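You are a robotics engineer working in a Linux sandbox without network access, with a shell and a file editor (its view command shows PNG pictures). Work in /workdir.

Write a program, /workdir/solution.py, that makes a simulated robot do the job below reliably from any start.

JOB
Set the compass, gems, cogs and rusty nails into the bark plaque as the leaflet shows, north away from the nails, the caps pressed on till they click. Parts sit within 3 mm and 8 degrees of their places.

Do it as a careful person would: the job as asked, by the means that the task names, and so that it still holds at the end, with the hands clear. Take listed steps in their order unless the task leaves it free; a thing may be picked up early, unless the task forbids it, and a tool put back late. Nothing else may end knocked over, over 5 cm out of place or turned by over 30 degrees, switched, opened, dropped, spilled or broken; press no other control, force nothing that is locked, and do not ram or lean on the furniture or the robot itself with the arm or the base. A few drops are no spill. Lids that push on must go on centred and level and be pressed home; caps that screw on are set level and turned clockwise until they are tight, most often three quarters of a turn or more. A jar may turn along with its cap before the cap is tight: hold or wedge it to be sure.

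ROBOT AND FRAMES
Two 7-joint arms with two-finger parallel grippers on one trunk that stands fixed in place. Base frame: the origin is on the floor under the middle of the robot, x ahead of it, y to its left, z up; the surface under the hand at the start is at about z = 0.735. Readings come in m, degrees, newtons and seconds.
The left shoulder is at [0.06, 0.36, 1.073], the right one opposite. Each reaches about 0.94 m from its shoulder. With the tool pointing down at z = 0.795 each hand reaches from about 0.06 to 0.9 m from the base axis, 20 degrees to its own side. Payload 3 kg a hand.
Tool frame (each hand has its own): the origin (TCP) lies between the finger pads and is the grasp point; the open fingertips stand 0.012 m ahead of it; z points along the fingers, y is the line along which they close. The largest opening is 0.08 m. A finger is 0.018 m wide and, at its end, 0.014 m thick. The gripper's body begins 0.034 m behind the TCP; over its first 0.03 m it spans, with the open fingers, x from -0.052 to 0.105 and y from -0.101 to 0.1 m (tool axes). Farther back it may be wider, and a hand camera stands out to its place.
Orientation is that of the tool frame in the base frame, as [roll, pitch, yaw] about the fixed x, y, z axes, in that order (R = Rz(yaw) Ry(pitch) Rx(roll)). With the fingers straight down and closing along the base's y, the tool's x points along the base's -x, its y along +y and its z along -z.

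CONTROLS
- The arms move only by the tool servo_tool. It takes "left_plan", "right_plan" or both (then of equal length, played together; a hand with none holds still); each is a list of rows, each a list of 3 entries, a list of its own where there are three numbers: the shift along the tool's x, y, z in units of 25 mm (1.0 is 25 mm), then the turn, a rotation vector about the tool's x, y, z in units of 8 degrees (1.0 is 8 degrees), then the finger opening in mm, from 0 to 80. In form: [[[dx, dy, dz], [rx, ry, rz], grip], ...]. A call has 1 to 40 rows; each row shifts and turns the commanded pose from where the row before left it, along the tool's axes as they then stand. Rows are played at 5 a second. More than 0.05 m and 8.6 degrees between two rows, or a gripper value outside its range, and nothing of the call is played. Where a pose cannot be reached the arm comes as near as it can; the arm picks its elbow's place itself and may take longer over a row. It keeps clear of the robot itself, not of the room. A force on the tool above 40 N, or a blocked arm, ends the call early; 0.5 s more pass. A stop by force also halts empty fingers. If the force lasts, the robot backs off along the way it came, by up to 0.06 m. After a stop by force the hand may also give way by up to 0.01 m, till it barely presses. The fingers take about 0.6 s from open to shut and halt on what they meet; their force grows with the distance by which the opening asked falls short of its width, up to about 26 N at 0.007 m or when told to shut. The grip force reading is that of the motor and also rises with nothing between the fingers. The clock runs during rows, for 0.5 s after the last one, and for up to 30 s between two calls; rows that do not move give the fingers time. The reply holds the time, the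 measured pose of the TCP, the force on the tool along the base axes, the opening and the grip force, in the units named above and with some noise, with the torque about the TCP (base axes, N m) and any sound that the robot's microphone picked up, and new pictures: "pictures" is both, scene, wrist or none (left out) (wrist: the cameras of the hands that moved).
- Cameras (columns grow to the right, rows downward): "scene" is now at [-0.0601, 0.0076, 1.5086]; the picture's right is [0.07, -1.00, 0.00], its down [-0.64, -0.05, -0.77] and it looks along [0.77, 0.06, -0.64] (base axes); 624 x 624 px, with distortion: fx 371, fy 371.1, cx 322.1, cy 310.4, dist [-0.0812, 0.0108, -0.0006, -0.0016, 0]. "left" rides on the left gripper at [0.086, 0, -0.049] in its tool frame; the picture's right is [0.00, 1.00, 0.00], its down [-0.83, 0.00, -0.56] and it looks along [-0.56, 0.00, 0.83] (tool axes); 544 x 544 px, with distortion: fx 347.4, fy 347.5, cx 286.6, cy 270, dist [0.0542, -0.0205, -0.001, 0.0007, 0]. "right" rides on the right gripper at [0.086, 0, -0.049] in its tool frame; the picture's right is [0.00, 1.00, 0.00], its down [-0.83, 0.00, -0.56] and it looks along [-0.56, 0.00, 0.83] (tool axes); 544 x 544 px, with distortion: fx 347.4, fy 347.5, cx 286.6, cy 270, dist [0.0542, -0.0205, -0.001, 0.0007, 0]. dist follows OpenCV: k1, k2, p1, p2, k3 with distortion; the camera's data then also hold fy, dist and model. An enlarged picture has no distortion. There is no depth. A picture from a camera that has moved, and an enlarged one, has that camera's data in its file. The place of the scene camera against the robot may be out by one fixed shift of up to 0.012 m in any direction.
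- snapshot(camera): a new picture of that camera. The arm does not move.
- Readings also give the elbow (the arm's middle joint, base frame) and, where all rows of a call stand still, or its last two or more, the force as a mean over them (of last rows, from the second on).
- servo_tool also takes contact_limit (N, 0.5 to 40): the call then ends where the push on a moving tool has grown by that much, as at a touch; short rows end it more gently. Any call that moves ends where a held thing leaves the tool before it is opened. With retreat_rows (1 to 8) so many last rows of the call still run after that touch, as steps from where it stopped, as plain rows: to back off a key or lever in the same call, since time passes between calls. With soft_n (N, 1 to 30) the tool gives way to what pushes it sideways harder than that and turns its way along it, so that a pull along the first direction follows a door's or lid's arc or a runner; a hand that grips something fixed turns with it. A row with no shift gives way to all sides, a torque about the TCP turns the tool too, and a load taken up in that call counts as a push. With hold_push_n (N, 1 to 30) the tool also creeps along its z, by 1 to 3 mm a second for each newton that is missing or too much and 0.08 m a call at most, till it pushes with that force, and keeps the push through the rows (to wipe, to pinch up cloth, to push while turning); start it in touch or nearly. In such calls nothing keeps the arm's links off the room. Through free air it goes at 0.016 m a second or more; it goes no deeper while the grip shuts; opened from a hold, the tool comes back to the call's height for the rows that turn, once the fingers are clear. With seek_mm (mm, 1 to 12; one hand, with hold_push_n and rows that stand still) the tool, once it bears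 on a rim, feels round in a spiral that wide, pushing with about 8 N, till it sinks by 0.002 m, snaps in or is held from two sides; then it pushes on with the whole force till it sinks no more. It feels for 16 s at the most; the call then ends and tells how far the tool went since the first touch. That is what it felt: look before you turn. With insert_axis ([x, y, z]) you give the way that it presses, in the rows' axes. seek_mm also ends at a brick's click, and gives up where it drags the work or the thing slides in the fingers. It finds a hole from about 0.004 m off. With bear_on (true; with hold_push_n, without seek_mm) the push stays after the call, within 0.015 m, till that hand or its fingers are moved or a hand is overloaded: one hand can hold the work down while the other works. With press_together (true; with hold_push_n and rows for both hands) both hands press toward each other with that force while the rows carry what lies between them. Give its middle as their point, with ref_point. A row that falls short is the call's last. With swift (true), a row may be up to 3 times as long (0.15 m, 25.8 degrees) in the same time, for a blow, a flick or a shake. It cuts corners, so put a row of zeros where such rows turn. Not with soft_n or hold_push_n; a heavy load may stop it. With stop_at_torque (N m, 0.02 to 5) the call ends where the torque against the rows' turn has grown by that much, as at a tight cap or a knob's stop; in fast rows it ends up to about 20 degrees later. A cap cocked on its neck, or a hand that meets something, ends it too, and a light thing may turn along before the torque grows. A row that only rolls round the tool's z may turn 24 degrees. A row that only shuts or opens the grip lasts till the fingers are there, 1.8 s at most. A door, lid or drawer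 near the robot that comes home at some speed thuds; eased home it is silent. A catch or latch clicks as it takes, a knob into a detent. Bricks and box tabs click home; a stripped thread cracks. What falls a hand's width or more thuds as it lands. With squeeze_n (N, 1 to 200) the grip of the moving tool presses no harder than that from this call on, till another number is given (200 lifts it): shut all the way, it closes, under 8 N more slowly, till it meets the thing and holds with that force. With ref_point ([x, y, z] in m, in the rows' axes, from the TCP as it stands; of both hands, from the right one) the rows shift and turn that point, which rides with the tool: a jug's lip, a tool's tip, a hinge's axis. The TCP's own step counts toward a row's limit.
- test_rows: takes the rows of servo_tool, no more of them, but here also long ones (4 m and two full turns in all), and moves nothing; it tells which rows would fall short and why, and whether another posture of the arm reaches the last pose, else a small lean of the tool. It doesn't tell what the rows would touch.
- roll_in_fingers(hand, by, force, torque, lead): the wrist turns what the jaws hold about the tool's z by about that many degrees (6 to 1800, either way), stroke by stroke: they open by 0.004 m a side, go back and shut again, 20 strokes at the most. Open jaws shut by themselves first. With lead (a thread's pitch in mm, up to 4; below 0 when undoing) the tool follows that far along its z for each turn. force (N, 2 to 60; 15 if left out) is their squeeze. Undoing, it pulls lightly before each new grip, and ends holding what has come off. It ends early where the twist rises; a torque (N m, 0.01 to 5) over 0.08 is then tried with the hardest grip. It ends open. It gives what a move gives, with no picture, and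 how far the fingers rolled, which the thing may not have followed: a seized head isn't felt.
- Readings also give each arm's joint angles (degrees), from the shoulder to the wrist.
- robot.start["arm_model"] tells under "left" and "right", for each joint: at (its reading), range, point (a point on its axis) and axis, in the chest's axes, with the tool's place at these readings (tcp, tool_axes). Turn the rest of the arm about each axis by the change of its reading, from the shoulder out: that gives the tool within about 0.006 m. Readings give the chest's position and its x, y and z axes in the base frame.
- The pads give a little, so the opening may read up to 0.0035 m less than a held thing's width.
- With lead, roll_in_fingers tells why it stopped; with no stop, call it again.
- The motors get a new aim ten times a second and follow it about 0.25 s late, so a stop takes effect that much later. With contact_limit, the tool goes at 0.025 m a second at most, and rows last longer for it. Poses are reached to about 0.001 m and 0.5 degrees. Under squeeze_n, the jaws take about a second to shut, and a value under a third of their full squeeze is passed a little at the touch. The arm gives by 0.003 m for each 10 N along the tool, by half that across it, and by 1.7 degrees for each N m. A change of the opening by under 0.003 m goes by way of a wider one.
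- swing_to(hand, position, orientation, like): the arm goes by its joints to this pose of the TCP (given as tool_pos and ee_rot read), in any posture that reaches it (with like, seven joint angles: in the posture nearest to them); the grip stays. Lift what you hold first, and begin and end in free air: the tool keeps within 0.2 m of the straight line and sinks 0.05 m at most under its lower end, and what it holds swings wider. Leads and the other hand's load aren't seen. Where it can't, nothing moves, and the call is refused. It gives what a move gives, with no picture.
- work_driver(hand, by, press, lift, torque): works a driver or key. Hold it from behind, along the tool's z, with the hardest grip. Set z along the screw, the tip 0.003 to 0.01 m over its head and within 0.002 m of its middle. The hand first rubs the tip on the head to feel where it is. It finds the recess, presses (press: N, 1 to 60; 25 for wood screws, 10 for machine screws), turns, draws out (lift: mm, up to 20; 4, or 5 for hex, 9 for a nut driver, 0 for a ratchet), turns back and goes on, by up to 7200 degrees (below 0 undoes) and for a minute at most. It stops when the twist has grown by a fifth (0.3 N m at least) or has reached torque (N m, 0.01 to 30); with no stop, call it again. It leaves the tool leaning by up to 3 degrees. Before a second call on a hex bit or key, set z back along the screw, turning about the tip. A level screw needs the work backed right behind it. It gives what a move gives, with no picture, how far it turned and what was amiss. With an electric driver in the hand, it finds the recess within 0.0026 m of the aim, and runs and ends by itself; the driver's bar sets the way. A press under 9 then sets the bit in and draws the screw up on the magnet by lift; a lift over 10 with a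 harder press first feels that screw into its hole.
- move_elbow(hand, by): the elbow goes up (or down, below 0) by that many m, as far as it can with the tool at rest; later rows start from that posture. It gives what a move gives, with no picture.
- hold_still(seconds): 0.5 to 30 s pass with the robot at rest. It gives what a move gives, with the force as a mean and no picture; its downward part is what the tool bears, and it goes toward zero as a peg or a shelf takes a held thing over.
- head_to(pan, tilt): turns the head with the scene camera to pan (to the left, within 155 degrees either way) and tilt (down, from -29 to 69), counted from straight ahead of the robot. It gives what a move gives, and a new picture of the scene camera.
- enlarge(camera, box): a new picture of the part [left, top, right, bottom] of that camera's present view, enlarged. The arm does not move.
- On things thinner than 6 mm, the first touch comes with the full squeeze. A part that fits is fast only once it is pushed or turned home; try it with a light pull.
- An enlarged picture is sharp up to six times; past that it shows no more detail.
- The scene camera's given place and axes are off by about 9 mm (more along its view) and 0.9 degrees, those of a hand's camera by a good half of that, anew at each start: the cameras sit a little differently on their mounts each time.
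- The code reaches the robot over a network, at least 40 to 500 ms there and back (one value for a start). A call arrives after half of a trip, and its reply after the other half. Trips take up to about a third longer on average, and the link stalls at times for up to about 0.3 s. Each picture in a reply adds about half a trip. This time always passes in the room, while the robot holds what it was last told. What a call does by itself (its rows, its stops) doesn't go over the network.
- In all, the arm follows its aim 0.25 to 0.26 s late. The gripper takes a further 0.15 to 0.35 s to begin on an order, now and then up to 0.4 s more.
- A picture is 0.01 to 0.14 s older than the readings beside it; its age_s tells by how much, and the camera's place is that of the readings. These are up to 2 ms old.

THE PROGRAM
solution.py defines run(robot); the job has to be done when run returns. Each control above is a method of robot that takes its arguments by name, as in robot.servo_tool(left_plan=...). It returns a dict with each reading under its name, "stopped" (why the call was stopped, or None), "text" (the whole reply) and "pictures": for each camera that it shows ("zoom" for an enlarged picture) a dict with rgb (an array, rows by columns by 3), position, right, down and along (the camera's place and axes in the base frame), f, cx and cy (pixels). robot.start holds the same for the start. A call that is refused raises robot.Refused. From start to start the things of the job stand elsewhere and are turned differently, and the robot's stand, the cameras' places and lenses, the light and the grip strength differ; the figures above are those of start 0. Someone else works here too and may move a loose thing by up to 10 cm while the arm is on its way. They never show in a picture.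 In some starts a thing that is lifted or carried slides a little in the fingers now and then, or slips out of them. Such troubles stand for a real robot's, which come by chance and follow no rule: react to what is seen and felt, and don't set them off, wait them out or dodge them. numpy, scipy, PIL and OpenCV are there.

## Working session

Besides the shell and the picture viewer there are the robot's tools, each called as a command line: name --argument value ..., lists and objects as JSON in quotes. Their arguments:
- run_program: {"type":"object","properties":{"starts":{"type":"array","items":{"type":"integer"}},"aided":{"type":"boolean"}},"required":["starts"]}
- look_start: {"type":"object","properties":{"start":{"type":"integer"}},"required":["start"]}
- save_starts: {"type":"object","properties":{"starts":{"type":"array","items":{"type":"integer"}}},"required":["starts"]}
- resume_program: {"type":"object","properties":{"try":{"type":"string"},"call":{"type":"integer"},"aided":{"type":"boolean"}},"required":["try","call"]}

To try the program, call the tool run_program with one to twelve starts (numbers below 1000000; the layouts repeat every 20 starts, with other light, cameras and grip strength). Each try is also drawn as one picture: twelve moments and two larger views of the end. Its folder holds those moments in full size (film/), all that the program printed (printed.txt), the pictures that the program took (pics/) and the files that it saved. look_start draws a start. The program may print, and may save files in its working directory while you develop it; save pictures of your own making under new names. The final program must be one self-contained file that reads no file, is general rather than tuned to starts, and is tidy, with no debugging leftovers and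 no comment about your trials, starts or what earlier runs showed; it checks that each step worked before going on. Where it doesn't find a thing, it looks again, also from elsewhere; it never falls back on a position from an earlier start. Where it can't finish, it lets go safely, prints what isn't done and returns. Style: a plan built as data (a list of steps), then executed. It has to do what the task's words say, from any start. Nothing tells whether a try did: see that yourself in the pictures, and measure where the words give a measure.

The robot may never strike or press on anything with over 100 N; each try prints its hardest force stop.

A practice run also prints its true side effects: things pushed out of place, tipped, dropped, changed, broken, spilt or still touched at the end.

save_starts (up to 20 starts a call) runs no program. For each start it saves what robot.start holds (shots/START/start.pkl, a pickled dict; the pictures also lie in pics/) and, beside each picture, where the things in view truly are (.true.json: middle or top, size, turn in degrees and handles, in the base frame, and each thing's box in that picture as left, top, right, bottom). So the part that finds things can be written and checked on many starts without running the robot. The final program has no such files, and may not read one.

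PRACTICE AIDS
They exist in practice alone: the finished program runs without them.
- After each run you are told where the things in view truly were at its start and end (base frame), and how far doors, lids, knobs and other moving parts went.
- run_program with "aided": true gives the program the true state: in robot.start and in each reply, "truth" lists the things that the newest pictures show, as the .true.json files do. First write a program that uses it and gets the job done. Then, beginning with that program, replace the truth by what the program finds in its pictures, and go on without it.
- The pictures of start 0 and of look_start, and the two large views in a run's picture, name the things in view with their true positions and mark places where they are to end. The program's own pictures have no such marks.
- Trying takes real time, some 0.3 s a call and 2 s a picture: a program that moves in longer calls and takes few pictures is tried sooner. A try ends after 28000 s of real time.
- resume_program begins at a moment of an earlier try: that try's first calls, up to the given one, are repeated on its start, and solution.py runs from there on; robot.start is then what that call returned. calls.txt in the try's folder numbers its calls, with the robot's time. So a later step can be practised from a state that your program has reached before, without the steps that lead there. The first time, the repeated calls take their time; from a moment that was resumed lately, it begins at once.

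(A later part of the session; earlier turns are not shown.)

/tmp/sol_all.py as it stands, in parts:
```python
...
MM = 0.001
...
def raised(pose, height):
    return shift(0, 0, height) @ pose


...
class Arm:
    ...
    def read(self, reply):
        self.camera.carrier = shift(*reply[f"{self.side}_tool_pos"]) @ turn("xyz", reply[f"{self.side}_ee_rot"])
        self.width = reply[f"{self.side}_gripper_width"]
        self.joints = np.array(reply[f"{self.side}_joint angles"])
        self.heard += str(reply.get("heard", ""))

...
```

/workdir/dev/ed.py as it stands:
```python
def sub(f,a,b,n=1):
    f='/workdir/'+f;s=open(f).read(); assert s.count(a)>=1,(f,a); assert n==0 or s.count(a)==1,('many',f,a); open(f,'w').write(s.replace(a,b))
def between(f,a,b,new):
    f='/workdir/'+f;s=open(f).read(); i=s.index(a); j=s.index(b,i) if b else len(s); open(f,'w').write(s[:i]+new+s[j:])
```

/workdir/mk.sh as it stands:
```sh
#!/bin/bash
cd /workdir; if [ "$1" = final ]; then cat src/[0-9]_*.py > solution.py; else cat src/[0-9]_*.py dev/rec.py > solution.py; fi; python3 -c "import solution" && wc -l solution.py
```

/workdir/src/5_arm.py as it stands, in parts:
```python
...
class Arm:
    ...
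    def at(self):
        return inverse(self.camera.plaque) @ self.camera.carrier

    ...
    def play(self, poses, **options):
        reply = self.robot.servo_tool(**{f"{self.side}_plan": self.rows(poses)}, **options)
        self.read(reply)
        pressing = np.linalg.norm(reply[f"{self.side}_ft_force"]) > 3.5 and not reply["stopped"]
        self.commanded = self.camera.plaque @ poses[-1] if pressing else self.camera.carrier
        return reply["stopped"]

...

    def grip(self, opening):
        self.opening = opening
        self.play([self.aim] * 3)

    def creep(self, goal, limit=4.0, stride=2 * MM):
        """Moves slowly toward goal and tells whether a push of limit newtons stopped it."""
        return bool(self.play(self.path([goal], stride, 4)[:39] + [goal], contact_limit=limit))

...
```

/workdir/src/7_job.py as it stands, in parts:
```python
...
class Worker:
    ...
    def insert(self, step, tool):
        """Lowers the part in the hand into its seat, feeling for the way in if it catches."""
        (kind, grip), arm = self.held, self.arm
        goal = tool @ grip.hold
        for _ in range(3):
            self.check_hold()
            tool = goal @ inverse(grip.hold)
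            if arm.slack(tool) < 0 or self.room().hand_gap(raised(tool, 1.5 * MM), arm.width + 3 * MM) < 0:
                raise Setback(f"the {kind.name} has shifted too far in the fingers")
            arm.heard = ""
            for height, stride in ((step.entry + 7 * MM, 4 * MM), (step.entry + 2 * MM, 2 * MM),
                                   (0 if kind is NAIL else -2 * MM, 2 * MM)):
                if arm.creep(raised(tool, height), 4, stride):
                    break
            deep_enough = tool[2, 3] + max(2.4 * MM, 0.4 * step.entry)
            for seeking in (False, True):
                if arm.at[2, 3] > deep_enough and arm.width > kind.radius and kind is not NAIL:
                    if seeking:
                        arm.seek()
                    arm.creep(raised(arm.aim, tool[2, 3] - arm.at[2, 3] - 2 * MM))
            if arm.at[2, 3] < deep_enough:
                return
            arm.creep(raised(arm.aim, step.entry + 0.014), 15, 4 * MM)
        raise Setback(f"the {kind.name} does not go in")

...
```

```bash
cd /workdir/dev && cat > seeks.py <<'E'
import glob,re,collections
c=collections.Counter()
for f in sorted(glob.glob('/workdir/runs/0[23]*/trace.txt')):
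    L=open(f).read().split('\n');head='';seq=None
    for l in L:
        if l.startswith('> attempt'): head=l[19:].split(' #')[0]
        if l.startswith('> insert'): seq=[];z0=float(re.search(r'\[([^]]*)\]',l)[1].split()[2])
        elif seq is not None and l.startswith('   .') and ' se ' in l:
            z=(float(re.search(r'\} \[([^]]*)\]',l)[1].split(',')[2])-.775)*1000-z0
            seq.append(('SEEK'+re.search(r'(\[[^]]*\])[^]]*$',l)[1].replace(' ','') if 'seek_mm' in l else 's' if 'stopped' in l else '')+f'{z:.1f}')
        elif seq is not None and l[2:].startswith('insert'):
            c[head.split()[0],len(seq)>3]+=1
            if any('SEEK' in s for s in seq): print(f.split('/')[3],head[:14],*seq[2:],l[0])
            seq=None
print(c)
E
python3 seeks.py | cut -c1-250
```

```text
020_start21 large cog onto s15.3 SEEK[-0.0001,-0.0001,-0.015]-0.2 s-0.2 <
020_start21 cap onto the p s8.7 SEEK[0.0027,0.0002,-0.0066]1.5 s1.6 <
020_start22 teal gem into  s3.3 SEEK[-0.0011,-0.003,0.0001]-0.6 -0.5 <
020_start22 compass into t s6.8 SEEK[-0.0021,-0.0006,-0.0068]-0.1 -0.2 <
020_start22 large cog onto s14.7 SEEK[-0.0001,0.0015,-0.0001]-0.4 -0.4 <
020_start22 medium cog ont s15.4 SEEK[-0.0007,-0.0004,-0.0152]0.0 s0.0 <
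020_start22 small cog onto s15.7 SEEK[-0.0012,-0.0022,0.0001]0.3 s0.3 <
020_start22 cap onto the p s8.9 SEEK[-0.001,-0.0042,-0.0067]2.0 s2.0 <
020_start32 orange gem int s5.1 SEEK[-0.0006,-0.0031,-0.0044]0.3 s0.3 <
020_start32 compass into t s6.2 SEEK[-0.0008,-0.0005,-0.0061]-0.6 s-0.6 <
020_start32 small cog onto s16.8 SEEK[-0.0019,-0.0018,0.0]0.2 s0.2 <
020_start32 cap onto the p s7.8 SEEK[-0.0018,-0.0002,-0.007]0.6 s0.7 <
020_start35 teal gem into  s3.9 SEEK[0.0014,0.0005,-0.0045]-0.5 s-0.5 <
020_start35 large cog onto s16.3 SEEK[-0.0007,-0.0002,-0.0155]-0.3 -0.3 <
020_start35 medium cog ont s16.1 SEEK[0.0002,-0.0011,-0.0164]-0.6 s-0.6 <
020_start35 cap onto the p s6.3 SEEK[-0.0019,-0.0013,0.0002]1.8 s1.7 <
020_start36 orange gem int s2.7 SEEK[-0.0003,-0.0014,0.0]-1.3 -1.3 <
020_start36 small cog onto s16.0 SEEK[-0.0004,-0.0004,-0.0154]0.2 0.2 <
021_start23 teal gem into  s3.8 SEEK[-0.0004,-0.0018,0.0001]-0.1 s-0.1 <
021_start30 bezel into its s2.4 SEEK[-0.002,0.0017,-0.0002]-1.7 -1.7 <
021_start30 small cog onto s14.6 SEEK[-0.0002,-0.0001,-0.0152]-0.8 -0.8 <
021_start32 teal gem into  s4.6 SEEK[-0.0007,-0.0027,-0.0043]0.1 s0.1 <
021_start32 medium cog ont s15.2 SEEK[-0.0004,-0.0001,-0.015]-0.3 -0.3 <
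021_start37 small cog onto s15.9 SEEK[-0.0019,0.0006,0.0001]0.8 s0.8 <
027_start42 large cog onto s15.1 s14.9 SEEK[-0.0006,0.0,-0.0147]-0.4 -0.4 <
027_start43 teal gem into  s3.7 s4.0 SEEK[-0.0028,-0.0022,0.0]-0.1 -0.2 <
027_start66 bezel into its s3.9 s2.7 SEEK[0.0021,0.0015,-0.0003]-0.6 s-0.7 <
028_start57 bezel into its s3.3 s3.2 SEEK[0.0021,-0.001,-0.0043]-1.5 -1.6 <
028_start57 cap onto the p s6.7 s3.6 SEEK[-0.003,0.0009,0.0002]1.7 s1.6 <
028_start59 large cog onto s14.8 s15.2 SEEK[-0.0046,-0.0001,-0.0001]-0.1 s-0.0 <
029_start45 small cog onto s15.4 s15.2 SEEK[-0.0005,-0.0014,-0.0001]0.2 s0.2 <
029_start45 cap onto the p s8.7 s8.7 SEEK[-0.0001,-0.0023,-0.0066]1.8 s1.7 <
030_start48 cap onto the p SEEK[-0.0021,0.0012,0.0]15.8 s15.8 38.4 s16.0 s16.0 SEEK[0.002,0.0019,0.0001]16.0 s16.0 37.8 15.9 s15.9 s15.9 SEEK[-0.0012,0.0021,0.0]16.0 s16.0 38.0 !
030_start48 cap onto the p SEEK[0.0013,0.0025,0.0]15.7 s15.8 37.8 s15.9 s15.8 SEEK[-0.0016,0.001,0.0]15.7 s15.7 37.7 s15.8 s15.8 SEEK[-0.0015,0.0013,0.0]15.7 s15.8 37.9 !
030_start48 cap onto the p s15.7 SEEK[-0.0013,0.0026,0.0]15.7 s15.8 38.1 s15.9 s15.9 SEEK[-0.0012,0.0022,0.0]15.7 s15.8 37.2 s15.8 s15.8 SEEK[0.0019,0.0017,0.0]15.5 s15.5 38.1 !
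030_start48 cap onto the p s15.8 SEEK[-0.0012,0.0017,0.0]15.8 s15.9 37.4 15.9 s15.7 s15.7 SEEK[0.0018,0.0018,0.0]15.8 s15.8 37.9 s15.8 s15.8 SEEK[0.0011,0.0026,0.0]15.8 s15.9 38.0 !
030_start48 cap onto the p SEEK[0.0025,0.0015,0.0]15.5 s15.5 37.0 16.1 s15.8 s15.8 SEEK[0.0026,0.0015,0.0]15.7 s15.7 36.6 16.2 s15.7 s15.6 SEEK[0.0018,0.0021,0.0]15.5 s15.5 37.7 !
030_start48 cap onto the p SEEK[0.001,0.0021,0.0]16.0 s16.0 38.3 16.0 s16.0 s16.0 SEEK[-0.0015,0.002,-0.0001]15.7 s15.8 37.4 s16.0 s16.0 SEEK[0.0013,0.0025,-0.0001]15.9 s15.9 37.9 !
030_start48 cap onto the p s15.9 SEEK[0.0014,0.0021,0.0]15.7 s15.7 38.6 s15.8 s15.8 SEEK[0.0018,0.0016,0.0]15.5 s15.5 37.5 s15.8 s15.8 SEEK[-0.0021,0.001,0.0]15.9 s15.9 38.0 !
030_start48 cap onto the p s15.5 SEEK[-0.002,0.0012,0.0]15.7 s15.6 36.9 15.6 s15.6 s15.6 SEEK[0.0015,0.0023,-0.0001]15.4 s15.4 37.8 s15.6 s15.6 SEEK[0.0012,0.0023,-0.0001]15.5 s15.6 37.0 !
030_start48 cap onto the p SEEK[0.0021,0.0019,0.0]15.5 s15.5 38.5 s15.5 s15.5 SEEK[0.0022,0.002,0.0001]15.5 s15.5 38.2 s15.4 s15.4 SEEK[-0.0021,0.0006,0.0]15.4 s15.6 38.2 !
030_start48 cap onto the p s15.6 SEEK[-0.0022,0.0008,0.0]15.6 s15.6 37.5 s15.8 s15.8 SEEK[-0.0017,0.0019,0.0]15.7 s15.7 38.0 s15.7 s15.7 SEEK[-0.0022,0.0005,0.0]15.5 s15.6 38.1 !
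030_start48 cap onto the p s15.8 SEEK[0.0014,0.0023,0.0]15.7 s15.7 37.7 s15.8 s15.8 SEEK[0.0017,0.0012,0.0]15.5 s15.5 37.0 s15.8 s15.8 SEEK[0.0023,0.0017,0.0]15.6 s15.7 37.8 !
030_start51 teal gem into  s4.6 s4.5 SEEK[-0.0026,-0.0007,0.0004]4.8 s4.4 23.4 11.7 6.5 s4.5 s4.2 SEEK[-0.0024,0.0,0.0004]4.6 s4.2 23.9 12.4 5.9 s4.2 s4.2 SEEK[-0.0029,-0.0015,0.0007]5.0 s4.2 23.6 !
030_start54 large cog onto s15.6 s14.7 SEEK[-0.0024,0.0001,0.0]0.3 s0.3 <
030_start61 compass into t s5.5 s5.3 SEEK[0.0017,0.0011,-0.0005]4.7 s4.8 24.9 20.0 12.3 s4.9 <
033_start31126 small cog onto s14.1 s13.6 SEEK[0.0014,0.0011,-0.0001]-1.7 s-1.6 <
033_start66615 small cog onto s15.6 s15.4 SEEK[-0.0026,-0.0002,0.0]-0.4 s-0.4 <
033_start70707 large cog onto s15.0 s14.7 SEEK[-0.0048,-0.0008,-0.0001]-0.2 -0.2 <
033_start90417 large cog onto s14.6 s14.0 SEEK[-0.0035,-0.0017,-0.0001]-0.7 -0.7 <
Counter({('nail', False): 173, ('cap', False): 162, ('teal', False): 53, ('bezel', False): 53, ('orange', False): 52, ('compass', False): 48, ('medium', False): 48, ('small', False): 43, ('large', False): 43, ('cap', True): 21, ('large', True): 16, (
```

```bash
cd /workdir/dev && python3 - <<'E'
from ed import *
sub('src/7_job.py', "                    arm.creep(raised(arm.aim, tool[2, 3] - arm.at[2, 3] - 2 * MM))\n", "                    arm.creep(raised(arm.aim, tool[2, 3] - arm.at[2, 3] - 1.5 * MM), 8, 1.2 * MM)\n")
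sub('src/5_arm.py', '''    def grip(self, opening):
        self.opening = opening
        self.play([self.aim] * 3)
''', '''    def grip(self, opening):
        """Opens or shuts the fingers, once more if a jolt halts them."""
        self.opening = opening
        if self.play([self.aim] * 3):
            self.play([self.aim] * 3)
''')
E
cd /workdir && ./mk.sh && grep -n "#" src/*.py | grep -v "# ---" | cut -d'#' -f2- | tr '\n' '|' | cut -c1-2500
```

```text
1945 solution.py
 convex bodies of revolution, each a profile of (radius, height)| how far the fingertips reach past its middle| degrees after which it looks the same; 0 if it is round| radii of the circles on its top face| radius between the teeth| distance from the axis and radius of five holes in the face| the colour of its side, if that differs| height of the table in the robot's base frame| of the cogs and the bezel, and of the pins and the compass| how far above the seat the part first meets a pin or a rim| ranges of brightness, redness and blueness| Bare wood in the bark, as circles of (radius, x, y, z), and half the width of a groove.| how well the pictures agree with this pose, from 0 to 1| its glass may glare in all views but one| the fit may have taken one edge of its narrow rim for the other| only a flat face shows that it has tipped| only its end under the camera shows how far it has slid lengthwise| depth is vague in one view, and parts slide downward| between the robot, the leaflet, a basket and some shirts| plaque with its bark| cleats| rails of the nail rack| washing basket| folded shirts| the box on its back, then the camera| x, y, z, yaw, lean| in the base frame| in the base frame| in the base frame| by how much the fingers open to let go| where the tool takes the part| the part's pose in the tool's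 frame| equal for grips that differ only by a turn about the part's axis| where the tool lets go| the next grip will come slantwise over its top| passes through the plan, and tries at a step in each| how far short of a part the hand stops for a last look| a fit may break down too| the one that is over the board| the kind of part in its fingers, and the grip| of the plaque between its cleats| someone may have moved it just a little| it may lie on any other part| keeps off seated twins|
```

run_program --starts '[90417,31126,66615,70707,57,43]' --aided true

```text
start 90417: the program ran to its end; ended at 878 s after 514 calls; force stops 0; side effects: none; picture: runs/034_start90417/film.png
truly, at the start (base frame, m): brass bezel middle [0.542, -0.072, 0.741], turned -126.0 degrees; large compass middle [0.806, -0.09, 0.761], turned 118.0 degrees; teal resin gem middle [0.868, -0.201, 0.762], turned 19.0 degrees; orange resin gem middle [0.515, 0.01, 0.746], turned 104.0 degrees; large brass cog middle [0.774, -0.29, 0.757], turned 94.0 degrees; medium copper cog middle [0.675, -0.246, 0.757], turned 90.0 degrees; small steel cog middle [0.611, -0.243, 0.757], turned 73.0 degrees; long rusty nail middle [0.702, 0.225, 0.768], turned -90.0 degrees; long rusty nail middle [0.75, 0.225, 0.768], turned -90.0 degrees; long rusty nail middle [0.798, 0.225, 0.768], turned -90.0 degrees; black dome cap middle [0.828, 0.235, 0.76], turned 114.0 degrees; black dome cap middle [0.616, 0.329, 0.76], turned -17.0 degrees; black dome cap middle [0.689, 0.333, 0.76], turned -37.0 degrees; bark plaque middle [0.722, 0.025, 0.772], turned -90.0 degrees; plaque work board middle [0.727, 0.025, 0.751], turned -90.0 degrees
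truly, at the end (base frame, m): brass bezel middle [0.795, 0.013, 0.776], turned 126.0 degrees; large compass middle [0.795, 0.013, 0.784], turned -90.0 degrees; teal resin gem middle [0.781, 0.061, 0.779], turned 37.0 degrees; orange resin gem middle [0.751, -0.017, 0.779], turned 156.0 degrees; large brass cog middle [0.731, 0.052, 0.779], turned -90.0 degrees; medium copper cog middle [0.722, 0.013, 0.779], turned -90.0 degrees; small steel cog middle [0.706, -0.014, 0.779], turned 70.0 degrees; long rusty nail middle [0.673, 0.028, 0.775], turned 90.0 degrees; long rusty nail middle [0.652, 0.023, 0.775], turned -90.0 degrees; long rusty nail middle [0.631, 0.027, 0.775], turned 90.0 degrees; black dome cap middle [0.731, 0.053, 0.79], turned 132.0 degrees; black dome cap middle [0.722, 0.013, 0.79], turned -35.0 degrees; black dome cap middle [0.706, -0.014, 0.79], turned -74.0 degrees; blue work t-shirt middle [0.729, 0.552, 0.785], its own corners (two of the hem, then the upper outer ends) [[0.686, 0.453, 0.741], [0.704, 0.485, 0.74], [0.769, 0.455, 0.769], [0.754, 0.455, 0.743]], the middle of its top edge [0.75, 0.61, 0.818], 12% lying open; washing basket middle [0.735, 0.555, 0.777], turned -180.0 degrees; folded blue t-shirt middle [0.764, -0.524, 0.764], turned -89.0 degrees
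The plaque is complete.

start 31126: the program ran to its end; ended at 938 s after 581 calls; force stops 0; side effects: none; picture: runs/034_start31126/film.png
truly, at the start (base frame, m): brass bezel middle [0.602, -0.094, 0.759], turned 117.0 degrees; large compass middle [0.787, -0.235, 0.755], turned -35.0 degrees; teal resin gem middle [0.76, -0.166, 0.762], turned 53.0 degrees; orange resin gem middle [0.591, -0.34, 0.762], turned 50.0 degrees; large brass cog middle [0.523, -0.252, 0.757], turned 72.0 degrees; medium copper cog middle [0.466, 0.021, 0.749], turned -23.0 degrees; small steel cog middle [0.741, -0.113, 0.757], turned -7.0 degrees; long rusty nail middle [0.602, 0.225, 0.768], turned -90.0 degrees; long rusty nail middle [0.65, 0.225, 0.768], turned -90.0 degrees; long rusty nail middle [0.698, 0.225, 0.768], turned -90.0 degrees; black dome cap middle [0.467, -0.043, 0.742], turned 99.0 degrees; black dome cap middle [0.784, 0.12, 0.742], turned 91.0 degrees; black dome cap middle [0.753, 0.29, 0.76], turned 98.0 degrees; bark plaque middle [0.622, 0.025, 0.772], turned -90.0 degrees; plaque work board middle [0.627, 0.025, 0.751], turned -90.0 degrees; folded blue t-shirt middle [0.664, -0.524, 0.764], turned -89.0 degrees
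truly, at the end (base frame, m): brass bezel middle [0.693, 0.014, 0.776], turned 117.0 degrees; large compass middle [0.693, 0.014, 0.784], turned -90.0 degrees; teal resin gem middle [0.68, 0.064, 0.779], turned 52.0 degrees; orange resin gem middle [0.65, -0.014, 0.779], turned 50.0 degrees; large brass cog middle [0.629, 0.054, 0.779], turned -90.0 degrees; medium copper cog middle [0.62, 0.014, 0.779], turned -90.0 degrees; small steel cog middle [0.604, -0.012, 0.779], turned -10.0 degrees; long rusty nail middle [0.551, 0.022, 0.775], turned -90.0 degrees; long rusty nail middle [0.529, 0.029, 0.775], turned 90.0 degrees; long rusty nail middle [0.571, 0.03, 0.775], turned 90.0 degrees; black dome cap middle [0.621, 0.015, 0.79], turned 118.0 degrees; black dome cap middle [0.605, -0.012, 0.79], turned -47.0 degrees; black dome cap middle [0.629, 0.054, 0.79], turned 98.0 degrees; blue work t-shirt middle [0.629, 0.552, 0.785], its own corners (two of the hem, then the upper outer ends) [[0.586, 0.453, 0.741], [0.604, 0.485, 0.74], [0.669, 0.455, 0.769], [0.654, 0.455, 0.743]], the middle of its top edge [0.65, 0.61, 0.818], 12% lying open; washing basket middle [0.635, 0.555, 0.777], turned -180.0 degrees; folded blue t-shirt middle [0.664, -0.524, 0.764], turned -89.0 degrees
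medium cog onto its pin: the medium cog is no longer where it was
The plaque is complete.

start 66615: the program ran to its end; ended at 1210 s after 684 calls; force stops 0; side effects: none; picture: runs/034_start66615/film.png
truly, at the start (base frame, m): brass bezel middle [0.521, 0.256, 0.756], turned 123.0 degrees; large compass middle [0.74, -0.08, 0.761], turned -159.0 degrees; teal resin gem middle [0.852, 0.131, 0.746], turned 95.0 degrees; orange resin gem middle [0.496, 0.083, 0.744], turned -84.0 degrees; large brass cog middle [0.648, -0.225, 0.757], turned 127.0 degrees; medium copper cog middle [0.588, 0.002, 0.757], turned -82.0 degrees; small steel cog middle [0.625, -0.137, 0.757], turned 111.0 degrees; long rusty nail middle [0.652, 0.325, 0.768], turned -90.0 degrees; long rusty nail middle [0.7, 0.325, 0.768], turned -90.0 degrees; long rusty nail middle [0.748, 0.325, 0.768], turned -90.0 degrees; black dome cap middle [0.497, 0.008, 0.742], turned -135.0 degrees; black dome cap middle [0.64, 0.43, 0.76], turned -105.0 degrees; black dome cap middle [0.77, 0.219, 0.76], turned -165.0 degrees; bark plaque middle [0.672, 0.125, 0.772], turned -90.0 degrees; plaque work board middle [0.677, 0.125, 0.751], turned -90.0 degrees
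truly, at the end (base frame, m): brass bezel middle [0.743, 0.112, 0.776], turned -143.0 degrees; large compass middle [0.744, 0.112, 0.784], turned -90.0 degrees; teal resin gem middle [0.729, 0.162, 0.779], turned 34.0 degrees; orange resin gem middle [0.7, 0.083, 0.779], turned -84.0 degrees; large brass cog middle [0.68, 0.152, 0.779], turned -90.0 degrees; medium copper cog middle [0.671, 0.113, 0.779], turned -90.0 degrees; small steel cog middle [0.655, 0.086, 0.779], turned 70.0 degrees; long rusty nail middle [0.601, 0.121, 0.775], turned -90.0 degrees; long rusty nail middle [0.58, 0.127, 0.775], turned 90.0 degrees; long rusty nail middle [0.623, 0.127, 0.775], turned 90.0 degrees; black dome cap middle [0.655, 0.086, 0.79], turned -82.0 degrees; black dome cap middle [0.68, 0.153, 0.79], turned -105.0 degrees; black dome cap middle [0.671, 0.113, 0.79], turned -165.0 degrees; blue work t-shirt middle [0.679, 0.652, 0.785], its own corners (two of the hem, then the upper outer ends) [[0.636, 0.553, 0.741], [0.654, 0.585, 0.74], [0.719, 0.555, 0.769], [0.704, 0.555, 0.743]], the middle of its top edge [0.7, 0.71, 0.818], 12% lying open; folded blue t-shirt middle [0.714, -0.424, 0.764], turned -89.0 degrees; washing basket middle [0.685, 0.655, 0.777], turned -180.0 degrees
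teal gem into its pocket: the teal gem is not in its seat
teal gem into its pocket: the teal gem does not go in
compass into the bezel: the left arm stopped in row 4 (left hand): the held thing left the tool; the commanded pose is now the measured one
compass into the bezel: the compass is no longer where it was
nail into the north groove: the left arm stopped in row 19 (left hand): the held thing left the tool; the commanded pose is now the measured one
The plaque is complete.

start 70707: the program ran to its end; ended at 706 s after 472 calls; force stops 0; side effects: none; picture: runs/034_start70707/film.png
truly, at the start (base frame, m): brass bezel middle [0.809, -0.292, 0.759], turned -108.0 degrees; large compass middle [0.651, -0.425, 0.761], turned 175.0 degrees; teal resin gem middle [0.461, 0.11, 0.746], turned -88.0 degrees; orange resin gem middle [0.55, -0.354, 0.762], turned -97.0 degrees; large brass cog middle [0.775, -0.178, 0.757], turned -47.0 degrees; medium copper cog middle [0.533, -0.202, 0.757], turned -77.0 degrees; small steel cog middle [0.722, -0.279, 0.757], turned 155.0 degrees; long rusty nail middle [0.652, 0.125, 0.768], turned -90.0 degrees; long rusty nail middle [0.7, 0.125, 0.768], turned -90.0 degrees; long rusty nail middle [0.748, 0.125, 0.768], turned -90.0 degrees; black dome cap middle [0.713, 0.234, 0.76], turned -76.0 degrees; black dome cap middle [0.803, 0.132, 0.76], turned -91.0 degrees; black dome cap middle [0.563, 0.045, 0.76], turned 75.0 degrees; bark plaque middle [0.672, -0.075, 0.772], turned -90.0 degrees; plaque work board middle [0.677, -0.075, 0.751], turned -90.0 degrees; blue work t-shirt middle [0.679, 0.452, 0.785], its own corners (two of the hem, then the upper outer ends) [[0.636, 0.353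, 0.741], [0.654, 0.385, 0.74], [0.719, 0.355, 0.769], [0.704, 0.355, 0.743]], the middle of its top edge [0.7, 0.51, 0.818], 12% lying open
truly, at the end (base frame, m): brass bezel middle [0.745, -0.087, 0.776], turned -90.0 degrees; large compass middle [0.745, -0.087, 0.784], turned -89.0 degrees; teal resin gem middle [0.73, -0.039, 0.779], turned 55.0 degrees; orange resin gem middle [0.7, -0.116, 0.779], turned -89.0 degrees; large brass cog middle [0.68, -0.047, 0.779], turned -90.0 degrees; medium copper cog middle [0.672, -0.087, 0.779], turned -90.0 degrees; small steel cog middle [0.655, -0.114, 0.779], turned 155.0 degrees; long rusty nail middle [0.622, -0.073, 0.775], turned 90.0 degrees; long rusty nail middle [0.58, -0.073, 0.775], turned 90.0 degrees; long rusty nail middle [0.602, -0.078, 0.775], turned -90.0 degrees; black dome cap middle [0.671, -0.087, 0.79], turned -94.0 degrees; black dome cap middle [0.656, -0.114, 0.79], turned -145.0 degrees; black dome cap middle [0.68, -0.047, 0.79], turned 75.0 degrees; blue work t-shirt middle [0.679, 0.452, 0.785], its own corners (two of the hem, then the upper outer ends) [[0.636, 0.353, 0.741], [0.654, 0.385, 0.74], [0.719, 0.355, 0.769], [0.704, 0.355, 0.743]], the middle of its top edge [0.7, 0.51, 0.818], 12% lying open; washing basket middle [0.685, 0.455, 0.777], turned -180.0 degrees; folded blue t-shirt middle [0.714, -0.624, 0.764], turned -89.0 degrees
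The plaque is complete.

start 57: the program ran to its end; ended at 1347 s after 687 calls; force stops 0; side effects: none; picture: runs/034_start57/film.png
truly, at the start (base frame, m): brass bezel middle [0.542, -0.072, 0.741], turned -126.0 degrees; large compass middle [0.806, -0.09, 0.761], turned 118.0 degrees; teal resin gem middle [0.868, -0.201, 0.762], turned 19.0 degrees; orange resin gem middle [0.515, 0.01, 0.746], turned 104.0 degrees; large brass cog middle [0.774, -0.29, 0.757], turned 94.0 degrees; medium copper cog middle [0.675, -0.246, 0.757], turned 90.0 degrees; small steel cog middle [0.611, -0.243, 0.757], turned 73.0 degrees; long rusty nail middle [0.702, 0.225, 0.768], turned -90.0 degrees; long rusty nail middle [0.75, 0.225, 0.768], turned -90.0 degrees; long rusty nail middle [0.798, 0.225, 0.768], turned -90.0 degrees; black dome cap middle [0.828, 0.235, 0.76], turned 114.0 degrees; black dome cap middle [0.616, 0.329, 0.76], turned -17.0 degrees; black dome cap middle [0.689, 0.333, 0.76], turned -37.0 degrees; bark plaque middle [0.722, 0.025, 0.772], turned -90.0 degrees; blue work t-shirt middle [0.729, 0.552, 0.785], its own corners (two of the hem, then the upper outer ends) [[0.686, 0.453, 0.741], [0.704, 0.485, 0.74], [0.769, 0.455, 0.769], [0.754, 0.455, 0.743]], the middle of its top edge [0.75, 0.61, 0.818], 12% lying open; plaque work board middle [0.727, 0.025, 0.751], turned -90.0 degrees
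truly, at the end (base frame, m): brass bezel middle [0.795, 0.013, 0.776], turned -90.0 degrees; large compass middle [0.795, 0.014, 0.784], turned -89.0 degrees; teal resin gem middle [0.78, 0.061, 0.779], turned 60.0 degrees; orange resin gem middle [0.75, -0.015, 0.779], turned 19.0 degrees; large brass cog middle [0.73, 0.053, 0.779], turned -90.0 degrees; medium copper cog middle [0.722, 0.013, 0.779], turned -90.0 degrees; small steel cog middle [0.705, -0.013, 0.779], turned 70.0 degrees; long rusty nail middle [0.631, 0.028, 0.775], turned 90.0 degrees; long rusty nail middle [0.672, 0.028, 0.775], turned 90.0 degrees; long rusty nail middle [0.651, 0.022, 0.775], turned -90.0 degrees; black dome cap middle [0.705, -0.013, 0.79], turned 60.0 degrees; black dome cap middle [0.721, 0.014, 0.79], turned -35.0 degrees; black dome cap middle [0.73, 0.053, 0.79], turned -37.0 degrees; blue work t-shirt middle [0.729, 0.552, 0.785], its own corners (two of the hem, then the upper outer ends) [[0.686, 0.453, 0.741], [0.704, 0.485, 0.74], [0.769, 0.455, 0.769], [0.754, 0.455, 0.743]], the middle of its top edge [0.75, 0.61, 0.818], 12% lying open; washing basket middle [0.735, 0.555, 0.777], turned -180.0 degrees; folded blue t-shirt middle [0.764, -0.524, 0.764], turned -89.0 degrees
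orange gem into its pocket: the right arm stopped in row 9 (right hand): the held thing left the tool; the commanded pose is now the measured one
orange gem into its pocket: the right arm stopped in row 9 (right hand): the held thing left the tool; the commanded pose is now the measured one
orange gem into its pocket: the orange gem is no longer where it was
large cog onto its pin: the large cog is no longer where it was
The plaque is complete.

start 43: the program ran to its end; ended at 679 s after 461 calls; force stops 0; side effects: none; picture: runs/034_start43/film.png
truly, at the start (base frame, m): brass bezel middle [0.518, -0.3, 0.755], turned 148.0 degrees; large compass middle [0.728, -0.39, 0.761], turned -38.0 degrees; teal resin gem middle [0.588, -0.315, 0.762], turned -139.0 degrees; orange resin gem middle [0.486, -0.202, 0.744], turned 21.0 degrees; large brass cog middle [0.613, -0.21, 0.757], turned -56.0 degrees; medium copper cog middle [0.68, -0.191, 0.757], turned -52.0 degrees; small steel cog middle [0.742, -0.18, 0.757], turned -114.0 degrees; long rusty nail middle [0.652, 0.125, 0.768], turned -90.0 degrees; long rusty nail middle [0.7, 0.125, 0.768], turned -90.0 degrees; long rusty nail middle [0.748, 0.125, 0.768], turned -90.0 degrees; black dome cap middle [0.78, 0.038, 0.76], turned -124.0 degrees; black dome cap middle [0.819, 0.083, 0.76], turned 45.0 degrees; black dome cap middle [0.565, 0.218, 0.76], turned -144.0 degrees; bark plaque middle [0.672, -0.075, 0.772], turned -90.0 degrees; plaque work board middle [0.677, -0.075, 0.751], turned -90.0 degrees; blue work t-shirt middle [0.679, 0.452, 0.785], its own corners (two of the hem, then the upper outer ends) [[0.636, 0.353, 0.741], [0.654, 0.385, 0.74], [0.719, 0.355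, 0.769], [0.704, 0.355, 0.743]], the middle of its top edge [0.7, 0.51, 0.818], 12% lying open
truly, at the end (base frame, m): brass bezel middle [0.745, -0.088, 0.776], turned -141.0 degrees; large compass middle [0.744, -0.088, 0.784], turned -90.0 degrees; teal resin gem middle [0.73, -0.038, 0.779], turned -138.0 degrees; orange resin gem middle [0.701, -0.116, 0.779], turned 21.0 degrees; large brass cog middle [0.681, -0.047, 0.779], turned -90.0 degrees; medium copper cog middle [0.672, -0.086, 0.779], turned -90.0 degrees; small steel cog middle [0.656, -0.114, 0.779], turned -130.0 degrees; long rusty nail middle [0.581, -0.074, 0.775], turned 90.0 degrees; long rusty nail middle [0.623, -0.072, 0.775], turned 90.0 degrees; long rusty nail middle [0.602, -0.078, 0.775], turned -90.0 degrees; black dome cap middle [0.672, -0.086, 0.79], turned -143.0 degrees; black dome cap middle [0.681, -0.047, 0.79], turned 19.0 degrees; black dome cap middle [0.656, -0.113, 0.79], turned -180.0 degrees; blue work t-shirt middle [0.679, 0.452, 0.785], its own corners (two of the hem, then the upper outer ends) [[0.636, 0.353, 0.741], [0.654, 0.385, 0.74], [0.719, 0.355, 0.769], [0.704, 0.355, 0.743]], the middle of its top edge [0.7, 0.51, 0.818], 12% lying open; washing basket middle [0.685, 0.455, 0.777], turned -180.0 degrees; folded blue t-shirt middle [0.714, -0.624, 0.764], turned -89.0 degrees
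The plaque is complete.
```

```bash
cd /workdir/dev && python3 seeks.py | grep ^034 | cut -c1-250; python3 anom.py '034_start70707' | cut -c1-170; awk '/small cog onto its pin #0/,/nail into/' ../runs/034_start70707/trace.txt | grep -i "small cog\|attempt" | cut -c1-170;  awk '/teal gem into its pocket #0/,/orange gem into/' ../runs/034_start66615/trace.txt | grep -v "^   \.\|^      \|drift\|survey" | cut -c1-150
```

```text
034_start43 teal gem into  s6.9 s6.8 SEEK[-0.0032,-0.0008,-0.0039]2.9 2.8 <
034_start57 small cog onto s17.2 s16.9 SEEK[-0.0007,-0.0014,-0.0164]0.5 0.4 <
034_start66615 teal gem into  s4.2 s4.3 SEEK[-0.0028,-0.0012,0.0008]5.3 s4.9 23.1 12.2 6.9 s4.4 s4.2 SEEK[-0.0019,-0.0008,0.0005]4.7 s4.4 22.3 13.1 6.3 s4.3 s4.3 SEEK[0.0024,0.0008,0.0002]4.5 s4.4 23.5 !
== 034_start70707 END t 705.8 cpu 148.302377971 zooms 125
  teal gem into its pocket #0 t=46.7 call=27
     < choose right [-206.1 184.3 -22. 1. 37.5 -0. ] style (-52.5, 0.0, 0.0) open 30 direct=False [12.6s z16]
  teal gem into its pocket #1 t=129.0 call=54
  orange gem into its pocket #0 t=164.8 call=83
      id orange gem [-133.4 -261.7 -13.1] T0 yaw-0 s0.00 | err [-30.4 81.3 -0.1] T0 yaw-90.0 [1.3s z26]
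  small cog onto its pin #0 t=392.9 call=237
     < seated_fit small cog [-17.3 -38.8 4.2] T1 yaw-85 s0.84 | err [-0.3 0.2 0.2] T0 yaw155.0 off [-0.3 -0.2 0.2] ok=False [0.1s z71]
  cap onto the pin of the medium cog #0 t=475.3 call=306
     < seated_fit small cog [-16.4 -39.4 4.2] T1 yaw-85 s0.84 | err [ 0.6 -0.4 0.2] T0 yaw155.0 off [ 0.4 -0.8 0.2] ok=False [0.1s z89]
     < seated_fit small cog [-16.5 -39.2 4.5] T1 yaw-85 s0.83 | err [ 0.5 -0.2 0.5] T0 yaw155.0 off [ 0.2 -0.6 0.5] ok=False [0.2s z91]
> attempt ======== small cog onto its pin #0 t=392.9 call=237
  id small cog [  50.5 -203.9  -18.1] T0 yaw35 s0.78 | err [ 0.5  0.1 -0.1] T0 yaw155.0 [0.1s z65]
  id small cog [  50.6 -203.8  -18. ] T0 yaw35 s0.79 | err [ 0.6  0.2 -0. ] T0 yaw155.0 [1.7s z66]
< held_fit small cog [  50.3 -204.    26.4] T0 yaw35 s0.90 | err [ 0.3 -0.   0.4] T0 yaw155.0 moved [-0.   0.2 -0.2] 0.3deg [0.2s z68]
< held_fit small cog [-16.9 -38.9  41.2] T0 yaw30 s0.90 | err [0.1 0.1 0.2] T0 yaw150.0 moved [-0.  0. -0.] 0.1deg [0.2s z70]
< seated_fit small cog [-17.3 -38.8   4.2] T1 yaw-85 s0.84 | err [-0.3  0.2  0.2] T0 yaw155.0 off [-0.3 -0.2  0.2] ok=False [0.1s z71]
< seated_fit small cog [-17.4 -39.1   4.3] T1 yaw-85 s0.74 | err [-0.4 -0.1  0.3] T0 yaw155.0 off [-0.2 -0.5  0.3] ok=True [0.2s z73]
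< seated_fit small cog [-17.2 -38.9   4.2] T1 yaw-86 s0.60 | err [-0.2  0.1  0.2] T0 yaw155.0 off [-0.1 -0.3  0.2] ok=True [0.2s z74]
> attempt ======== cap onto the pin of the large cog #0 t=440.6 call=276
> attempt ======== cap onto the pin of the medium cog #0 t=475.3 call=306
< seated_fit small cog [-16.4 -39.4   4.2] T1 yaw-85 s0.84 | err [ 0.6 -0.4  0.2] T0 yaw155.0 off [ 0.4 -0.8  0.2] ok=False [0.1s z89]
< seated_fit small cog [-16.5 -39.2   4.5] T1 yaw-85 s0.83 | err [ 0.5 -0.2  0.5] T0 yaw155.0 off [ 0.2 -0.6  0.5] ok=False [0.2s z91]
< seated_fit small cog [-16.5 -39.1   4.5] T0 yaw-85 s0.74 | err [ 0.5 -0.1  0.5] T0 yaw155.0 off [ 0.2 -0.4  0.5] ok=True [0.3s z93]
> attempt ======== cap onto the pin of the small cog #0 t=526.6 call=345
> attempt ======== nail into the middle groove #0 t=563.4 call=372
> attempt ======== teal gem into its pocket #0 t=56.8 call=30
  id teal gem [181.8   3.2 -29.7] T121 yaw-18 s0.88 | err [ 1.8 -2.8 -0.7] T128 yaw95.0 [1.9s z14]
  id teal gem [177.8   5.8 -26.4] T49 yaw4 s0.84 | err [-2.2 -0.2  2.6] T128 yaw95.0 [3.2s z15]
  id teal gem [177.9   5.7 -26.5] T48 yaw4 s0.76 | err [-2.1 -0.3  2.5] T128 yaw95.0 [4.3s z16]
< choose left [ 173.6    5.9  -17.5 -182.3   25.7    0. ] style (-22.5, 1.2, 0.0) open 30 direct=True [3.9s z16]
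< held_fit teal gem [179.    5.9  17.8] T48 yaw4 s0.45 | err [-2.  -0.1  1.8] T128 yaw95.0 moved [-0.1  0.   0.1] 0.1deg [0.1s z18]
> insert [  61.7   38.    16.1 -166.   -22.6   -0.1]
< held_fit teal gem [57.1 36.3 31.6] T0 yaw18 s0.55 | err [ 0.1 -0.7  2.6] T175 yaw115.0 moved [ 0.  -0.1  0. ] 0.0deg [0.1s z20]
< insert [  62.    38.5   17.5 -166.   -22.8   -0.1] [0.1s z20]
< seated_fit teal gem [54.4 35.9  4.1] T0 yaw-90 s0.50 | err [-3.6 -1.1  0.1] T180 yaw116.0 off [-3.6 -1.2  0.1] ok=False [0.1s z21]
< seated_fit teal gem [58.4 36.9  4.3] T0 yaw-90 s0.30 | err [ 0.4 -0.1  0.3] T180 yaw116.0 off [ 0.4 -0.1  0.4] ok=True [0.1s z23]
< seated_fit teal gem [58.4 36.9  4.4] T0 yaw-90 s0.27 | err [ 0.4 -0.1  0.4] T180 yaw116.0 off [ 0.4 -0.1  0.5] ok=True [0.1s z24]
! attempt the teal gem is not in its seat
> let_go 
> attempt ======== teal gem into its pocket #1 t=157.4 call=79
  id teal gem [57.9 37.   9.1] T0 yaw-0 s0.81 | err [-0.1  0.   5.1] T180 yaw116.0 [0.2s z28]
  id teal gem [58.1 37.   8.8] T0 yaw0 s0.79 | err [0.1 0.  4.8] T180 yaw116.0 [2.4s z29]
< choose left [ 58.1  37.   17.6 -72.    0.    0. ] style (0.0, 0.0, 0.0) open 30 direct=True [0.4s z29]
< held_fit teal gem [58.1 37.2 54.1] T0 yaw0 s0.66 | err [0.1 0.2 4.1] T180 yaw116.0 moved [-0.   0.1  0.6] 0.1deg [0.1s z31]
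> insert [ 57.9  36.9  14.3 -72.1  -0.    0.3]
< held_fit teal gem [57.  38.5 28.8] T0 yaw0 s0.66 | err [-0.  -0.5  3.8] T179 yaw116.0 moved [0.  0.  0.2] 0.1deg [0.1s z33]
< held_fit teal gem [55.2 35.9 26.8] T1 yaw1 s0.62 | err [ 0.2 -0.1  3.8] T179 yaw117.0 moved [ 0.  -0.   0.1] 0.0deg [0.1s z34]
< held_fit teal gem [56.  36.2 25.8] T0 yaw1 s0.64 | err [-0.   0.2  3.8] T179 yaw117.0 moved [0.  0.1 0.2] 0.0deg [0.1s z35]
! insert the teal gem does not go in
! attempt the teal gem does not go in
> let_go 
> put_down 
> attempt ======== teal gem into its pocket #2 t=267.4 call=137
  id teal gem [-69.5 121.2 -12.4] T177 yaw138 s0.93 | err [-0.5  0.2  0.6] T180 yaw129.0 [0.6s z39]
  id teal gem [-68.9 121.  -13.2] T179 yaw53 s0.88 | err [ 0.1  0.  -0.2] T180 yaw129.0 [0.9s z40]
  id teal gem [-68.9 120.9 -13.4] T179 yaw52 s0.83 | err [ 0.1 -0.1 -0.4] T180 yaw129.0 [1.0s z41]
< choose left [-65.  119.6  -5.1 -18.   45.    0. ] style (45.0, 0.0, 3.0) open 30 direct=False [66.0s z41]
< held_fit teal gem [-70.9 120.6  31.7] T179 yaw52 s0.72 | err [ 0.1 -0.4  0.7] T179 yaw128.0 moved [ 0.9  0.  -0.9] 0.1deg [0.1s z43]
> put_down 
> attempt ======== teal gem into its pocket #3 t=388.1 call=165
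  id teal gem [-72.3 120.5 -10.9] T100 yaw4 s0.87 | err [ 0.7 -0.5  0.1] T90 yaw89.0 [0.4s z44]
  id teal gem [-72.2 120.5 -11.1] T91 yaw40 s0.84 | err [ 0.8 -0.5 -0.1] T90 yaw89.0 [0.8s z45]
  id teal gem [-72.3 120.4 -11.1] T89 yaw-165 s0.77 | err [ 0.7 -0.6 -0.1] T90 yaw89.0 [0.9s z46]
< choose left [-66.2 120.5  -4.7   0.4  44.2  -0. ] style (-45.0, 0.0, 0.0) open 30 direct=False [11.7s z46]
< held_fit teal gem [-72.1 120.3  31.9] T88 yaw-174 s0.59 | err [-0.1 -0.7 -0.1] T91 yaw92.0 moved [-0.2  0.2  0.2] 0.4deg [0.1s z48]
> put_down 
> attempt ======== teal gem into its pocket #4 t=445.1 call=192
  id teal gem [-70.6 120.1 -13. ] T0 yaw-0 s0.83 | err [ 0.4  0.1 -0. ] T0 yaw33.0 [0.1s z49]
  id teal gem [-70.2 120.  -13.4] T0 yaw-0 s0.86 | err [ 0.8  0.  -0.4] T0 yaw33.0 [0.7s z50]
< choose left [-70.2 120.   -4.6 -72.    0.    0. ] style (0.0, 0.0, 0.0) open 30 direct=True [0.5s z50]
< held_fit teal gem [-69.9 118.9  30.1] T0 yaw-0 s0.70 | err [ 0.1 -0.1  0.1] T0 yaw34.0 moved [ 0.   0.1 -0.6] 0.1deg [0.1s z52]
> insert [ 58.5  38.   13.6 -72.1   0.   -0.3]
< held_fit teal gem [59.  39.  31.7] T0 yaw0 s0.77 | err [-0.   0.   0.7] T0 yaw34.0 moved [ 0.   0.2 -0.2] 0.2deg [0.1s z54]
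< insert [ 57.4  39.   13.2 -72.1  -0.1  -0.7] [0.2s z54]
< seated_fit teal gem [58.3 37.4  4. ] T0 yaw-90 s0.71 | err [ 1.3 -0.6  0. ] T0 yaw34.0 off [-0.5 -0.   0.1] ok=True [0.1s z55]
> attempt ======== orange gem into its pocket #0 t=483.6 call=221
```

```bash
cd /workdir && sed -n 88,215p src/3_find.py; cd dev; cat lib.py | head -40; python3 - <<'E'
import glob,re,collections,numpy as np
S=collections.defaultdict(list)
for f in sorted(glob.glob('/workdir/runs/0[23]*/trace.txt')):
    if int(f.split('/')[3][:3])<27: continue
    for l in open(f):
        if l.startswith('< seated_fit') and 'err' in l:
            k=re.match(r'< seated_fit ([a-z ]+) \[',l)[1]
            t=re.search(r'err \[[^]]*\] T(\d+)',l)
            if t and int(t[1])<5 and 'ok=True' in l: S[k].append(float(re.search(r' s(\d\.\d\d)',l)[1]))
for k,v in S.items(): print(k,len(v),np.percentile(v,[0,3,10,30,50]).round(2))
E
```

```text
def scan(kind, poses, offsets, views, keep):
    """The best few of the poses, each moved by the offset at which its edges follow the views' grain."""
    totals = np.zeros((len(poses), len(offsets)))
    for view in views:
        grain = blur(view.grain, 0.7 * MM * view.scale(poses[0][:3, 3]))
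        steps = np.float32(offsets @ view.pose[:3, :3]).T[:, None]
        for total, pose in zip(totals, poses):
            edges = kind.edges(pose, view.eye)
            x, y, z = np.float32(apply(inverse(view.pose), edges[:, :3])).T[..., None] + steps
            zoom, (column, row) = np.float32(view.focus) / z, np.float32(view.middle)
            seen = cv2.remap(grain, x * zoom + column, y * zoom + row, cv2.INTER_NEAREST)
            total += (seen @ view.edge_grain(edges)[..., None]).mean(0)[:, 0]
    return [shift(*offsets[totals[k].argmax()]) @ poses[k] for k in np.argsort(-totals.max(1))[:keep]]


def with_spin(kind, pose, views):
    """The pose turned about its axis to fit a cog's holes or the compass's red north."""
    if kind.holes:
        return max((pose @ turn("z", 360 * k / kind.teeth) for k in range(kind.teeth)),
                   key=lambda turned: agreement(kind, turned, views))
    if kind is COMPASS:
        view = max(views, key=lambda view: unit(view.eye - pose[:3, 3]) @ pose[:3, 2])
        dial = np.array([ring(radius * MM, z=6.1 * MM, count=180) for radius in np.linspace(10, 18.5, 20)])
        red, green, blue = view.sample(view.rgb, apply(pose, dial)).reshape(-1, 3).T
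        x, y, _ = np.clip(red - green - abs(green - blue) - 8, 0, 12) @ dial.reshape(-1, 3)
        return pose @ turn("z", np.degrees(np.arctan2(-x, y)))
    return pose


def best_fit(kind, poses, offsets, views, doubt, keep):
    def best_of(starts):
        fits = [refine(kind.plain, start, views, doubt) for start in starts]
        return max(fits, key=lambda fit: agreement(kind.plain, fit, views))

    pose = best_of(scan(kind.plain, poses, offsets, views, keep))
    if kind is COMPASS:     # the fit may have taken one edge of its narrow rim for the other
        ways = np.clip(doubt[:3, :3], -1.4 * MM, 1.4 * MM)
        pose = best_of([pose] + [shift(*ways @ way) @ pose for way in ring(1, count=6)])
    pose = with_spin(kind, pose, views)
    if kind.holes:
        pose = refine(kind, pose, views, doubt)
    return Part(kind, pose, agreement(kind, pose, views))


def phases(kind, count):
    return [turn("z", 360 * k / count / kind.teeth) for k in range(count)] if kind.teeth else [np.eye(4)]


@cache
def attitudes(kind, tumbled):
    """The ways in which a part may stand or, if it has tumbled, lean or lie."""
    if kind is NAIL:
        slopes = (-18, -12, -6, 6, 12, 18) if tumbled else (0,)
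        return [turn("ZY", (yaw, 90 + slope)) for yaw in range(0, 360, 2) for slope in slopes]
    if not tumbled:
        return phases(kind, 6)
    count = 150 if kind.domed else 300
    z, around = np.linspace(-0.999, 0.999, count), np.arange(count) * 2.39996
    axes = np.column_stack([np.sqrt(1 - z * z) * np.cos(around), np.sqrt(1 - z * z) * np.sin(around), z])
    return [frame((0, 0, 0), axis, UP) @ phase for axis in axes for phase in phases(kind, 4)
            if axis[2] > -0.05 or kind.domed]


def resting_fit(kind, views, guess, span, tumbled):
    """The best fit for a part that rests within span of the first view's ray through guess."""
    view, fits = views[0], []
    steps = np.arange(-span, span + MM, 1.5 * MM)
    offsets = grid(steps, steps, 0)
    colour = blur(view.likeness(kind.colour), 0.5 * kind.radius * view.scale(guess))
    colour = view.sample(colour, (guess + offsets)[None])[0]
    offsets = offsets[colour >= (0 if kind is COMPASS else 0.6) * colour.max()]
    doubt, keep = (TUMBLED_DOUBT, 8) if tumbled else (LEVEL_DOUBT, 3)
    for level in (TABLE, BOARD, RACK_NOTCH, RACK_TOP, -NAIL.radius, 0, *INLAY_TOPS):
        around = view.meets(guess, level + 7 * MM) + grid(*[(-1, 0, 1)] * 2, 0) * (span + tumbled * kind.size)
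        if any(level in supports(kind, x, y) for x, y, _ in [*around, guess]):
            poses = [shift(*view.meets(guess, level + kind.depth(attitude))) @ attitude
                     for attitude in attitudes(kind, tumbled)]
            fit = best_fit(kind, poses, offsets, views, doubt, keep)
            if kind is NAIL:
                fit = slid_fit(fit, fit.pose[:3, 2], views, doubt)
            afloat = not tumbled and level not in supports(kind, *fit.middle[:2])
            fits.append((fit.score - 0.15 * afloat - 0.04 * (level in INLAY_TOPS), fit))
    return max(fits, key=lambda fit: fit[0])[1]


def slid_fit(part, way, views, doubt):
    """The best fit for the part somewhere along a line."""
    poses = [part.pose] + [part.pose @ turn("x", 180)] * (part.kind is NAIL)
    return best_fit(part.kind, poses, np.outer(np.arange(-0.035, 0.035, MM), unit(way)), views, doubt, 2)


def identify(kind, views, guess, span):
    """The likeliest pose of a part near guess: level, tumbled or, given two views, perched on something."""
    best = resting_fit(kind, views, guess, span, False)
    if best.score < (0.72 if len(views) == 1 or kind is NAIL else 1 if kind.domed else 0.8):
        tumbled = resting_fit(kind, views, guess, span, True)
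        if tumbled.tilt > (2 if kind is NAIL else 12) and tumbled.score > best.score + 0.05:
            best = tumbled
    if best.score < 0.7 and len(views) > 1:
        for view in views[-2:]:
            alone = identify(kind, [view], guess, span)
            perched = slid_fit(alone, view.eye - alone.middle, views, PERCHED_DOUBT)
            if perched.score > best.score + 0.08:
                best = perched
    return best


def top_outward(part, views, room):
    """A cog on its rim has tipped off an edge, so its top is the face that has room in front of it."""
    kind = part.kind
    in_front, behind = room.gaps(apply(part.pose, np.outer((1, -1), UP * kind.height)))
    if kind.teeth and part.tilt > 70 and behind > in_front:
        return replace(part, pose=with_spin(kind, part.pose @ turn("ZX", (2 * heading(kind.corners[2]), 180)), views))
    return part


def held_fit(kind, pose, tool, view):
    """The pose of a part between the fingers, which was last known to be at pose."""
    axes, steps, ray = tool[:3, :3], np.arange(-9, 9.1, 1.5) * MM, unit(pose[:3, 3] - view.eye)
    turns, offsets = [np.eye(4)], grid(steps, 0, steps) @ axes.T
    tips = range(-24, 25, 8) if kind.rims else [0]          # only a flat face shows that it has tipped
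    firm = doubt_of((0.3, 0.3, 0.3), (0.5, 0.7, 0.5), axes)
    loose = doubt_of((2, 0.3, 2), (1, 8 if kind.rims else 1, 1), axes)
    if kind is NAIL:        # only its end under the camera shows how far it has slid lengthwise
        end = apply(inverse(tool), pose[:3, 3])[0] + kind.height / 2
        slides = np.arange(-15, 15, 0.5) * MM if 0.03 < end < 0.085 else [0]
import glob,sys,types
m=types.ModuleType('sol');sys.modules['sol']=m
src=''.join(open(f).read() for f in sorted(glob.glob('/workdir/src/[0-9]_*.py')))
open('/tmp/sol_all.py','w').write(src)
exec(compile(src,'/tmp/sol_all.py','exec'),m.__dict__)
globals().update({k:v for k,v in m.__dict__.items() if not k.startswith('__')});sol=m
import pickle
np.set_printoptions(suppress=True,linewidth=200,precision=2)
teal gem 96 [0.65 0.66 0.68 0.7  0.72]
orange gem 97 [0.62 0.63 0.66 0.69 0.71]
brass bezel 47 [0.   0.01 0.2  0.73 0.74]
compass 87 [0.62 0.69 0.71 0.73 0.74]
large cog 64 [0.8  0.87 0.89 0.91 0.92]
medium cog 66 [0.52 0.6  0.62 0.9  0.91]
small cog 68 [0.6  0.74 0.81 0.85 0.86]
nail 288 [0.47 0.58 0.61 0.64 0.68]
cap 146 [0.65 0.68 0.7  0.74 0.77]
```

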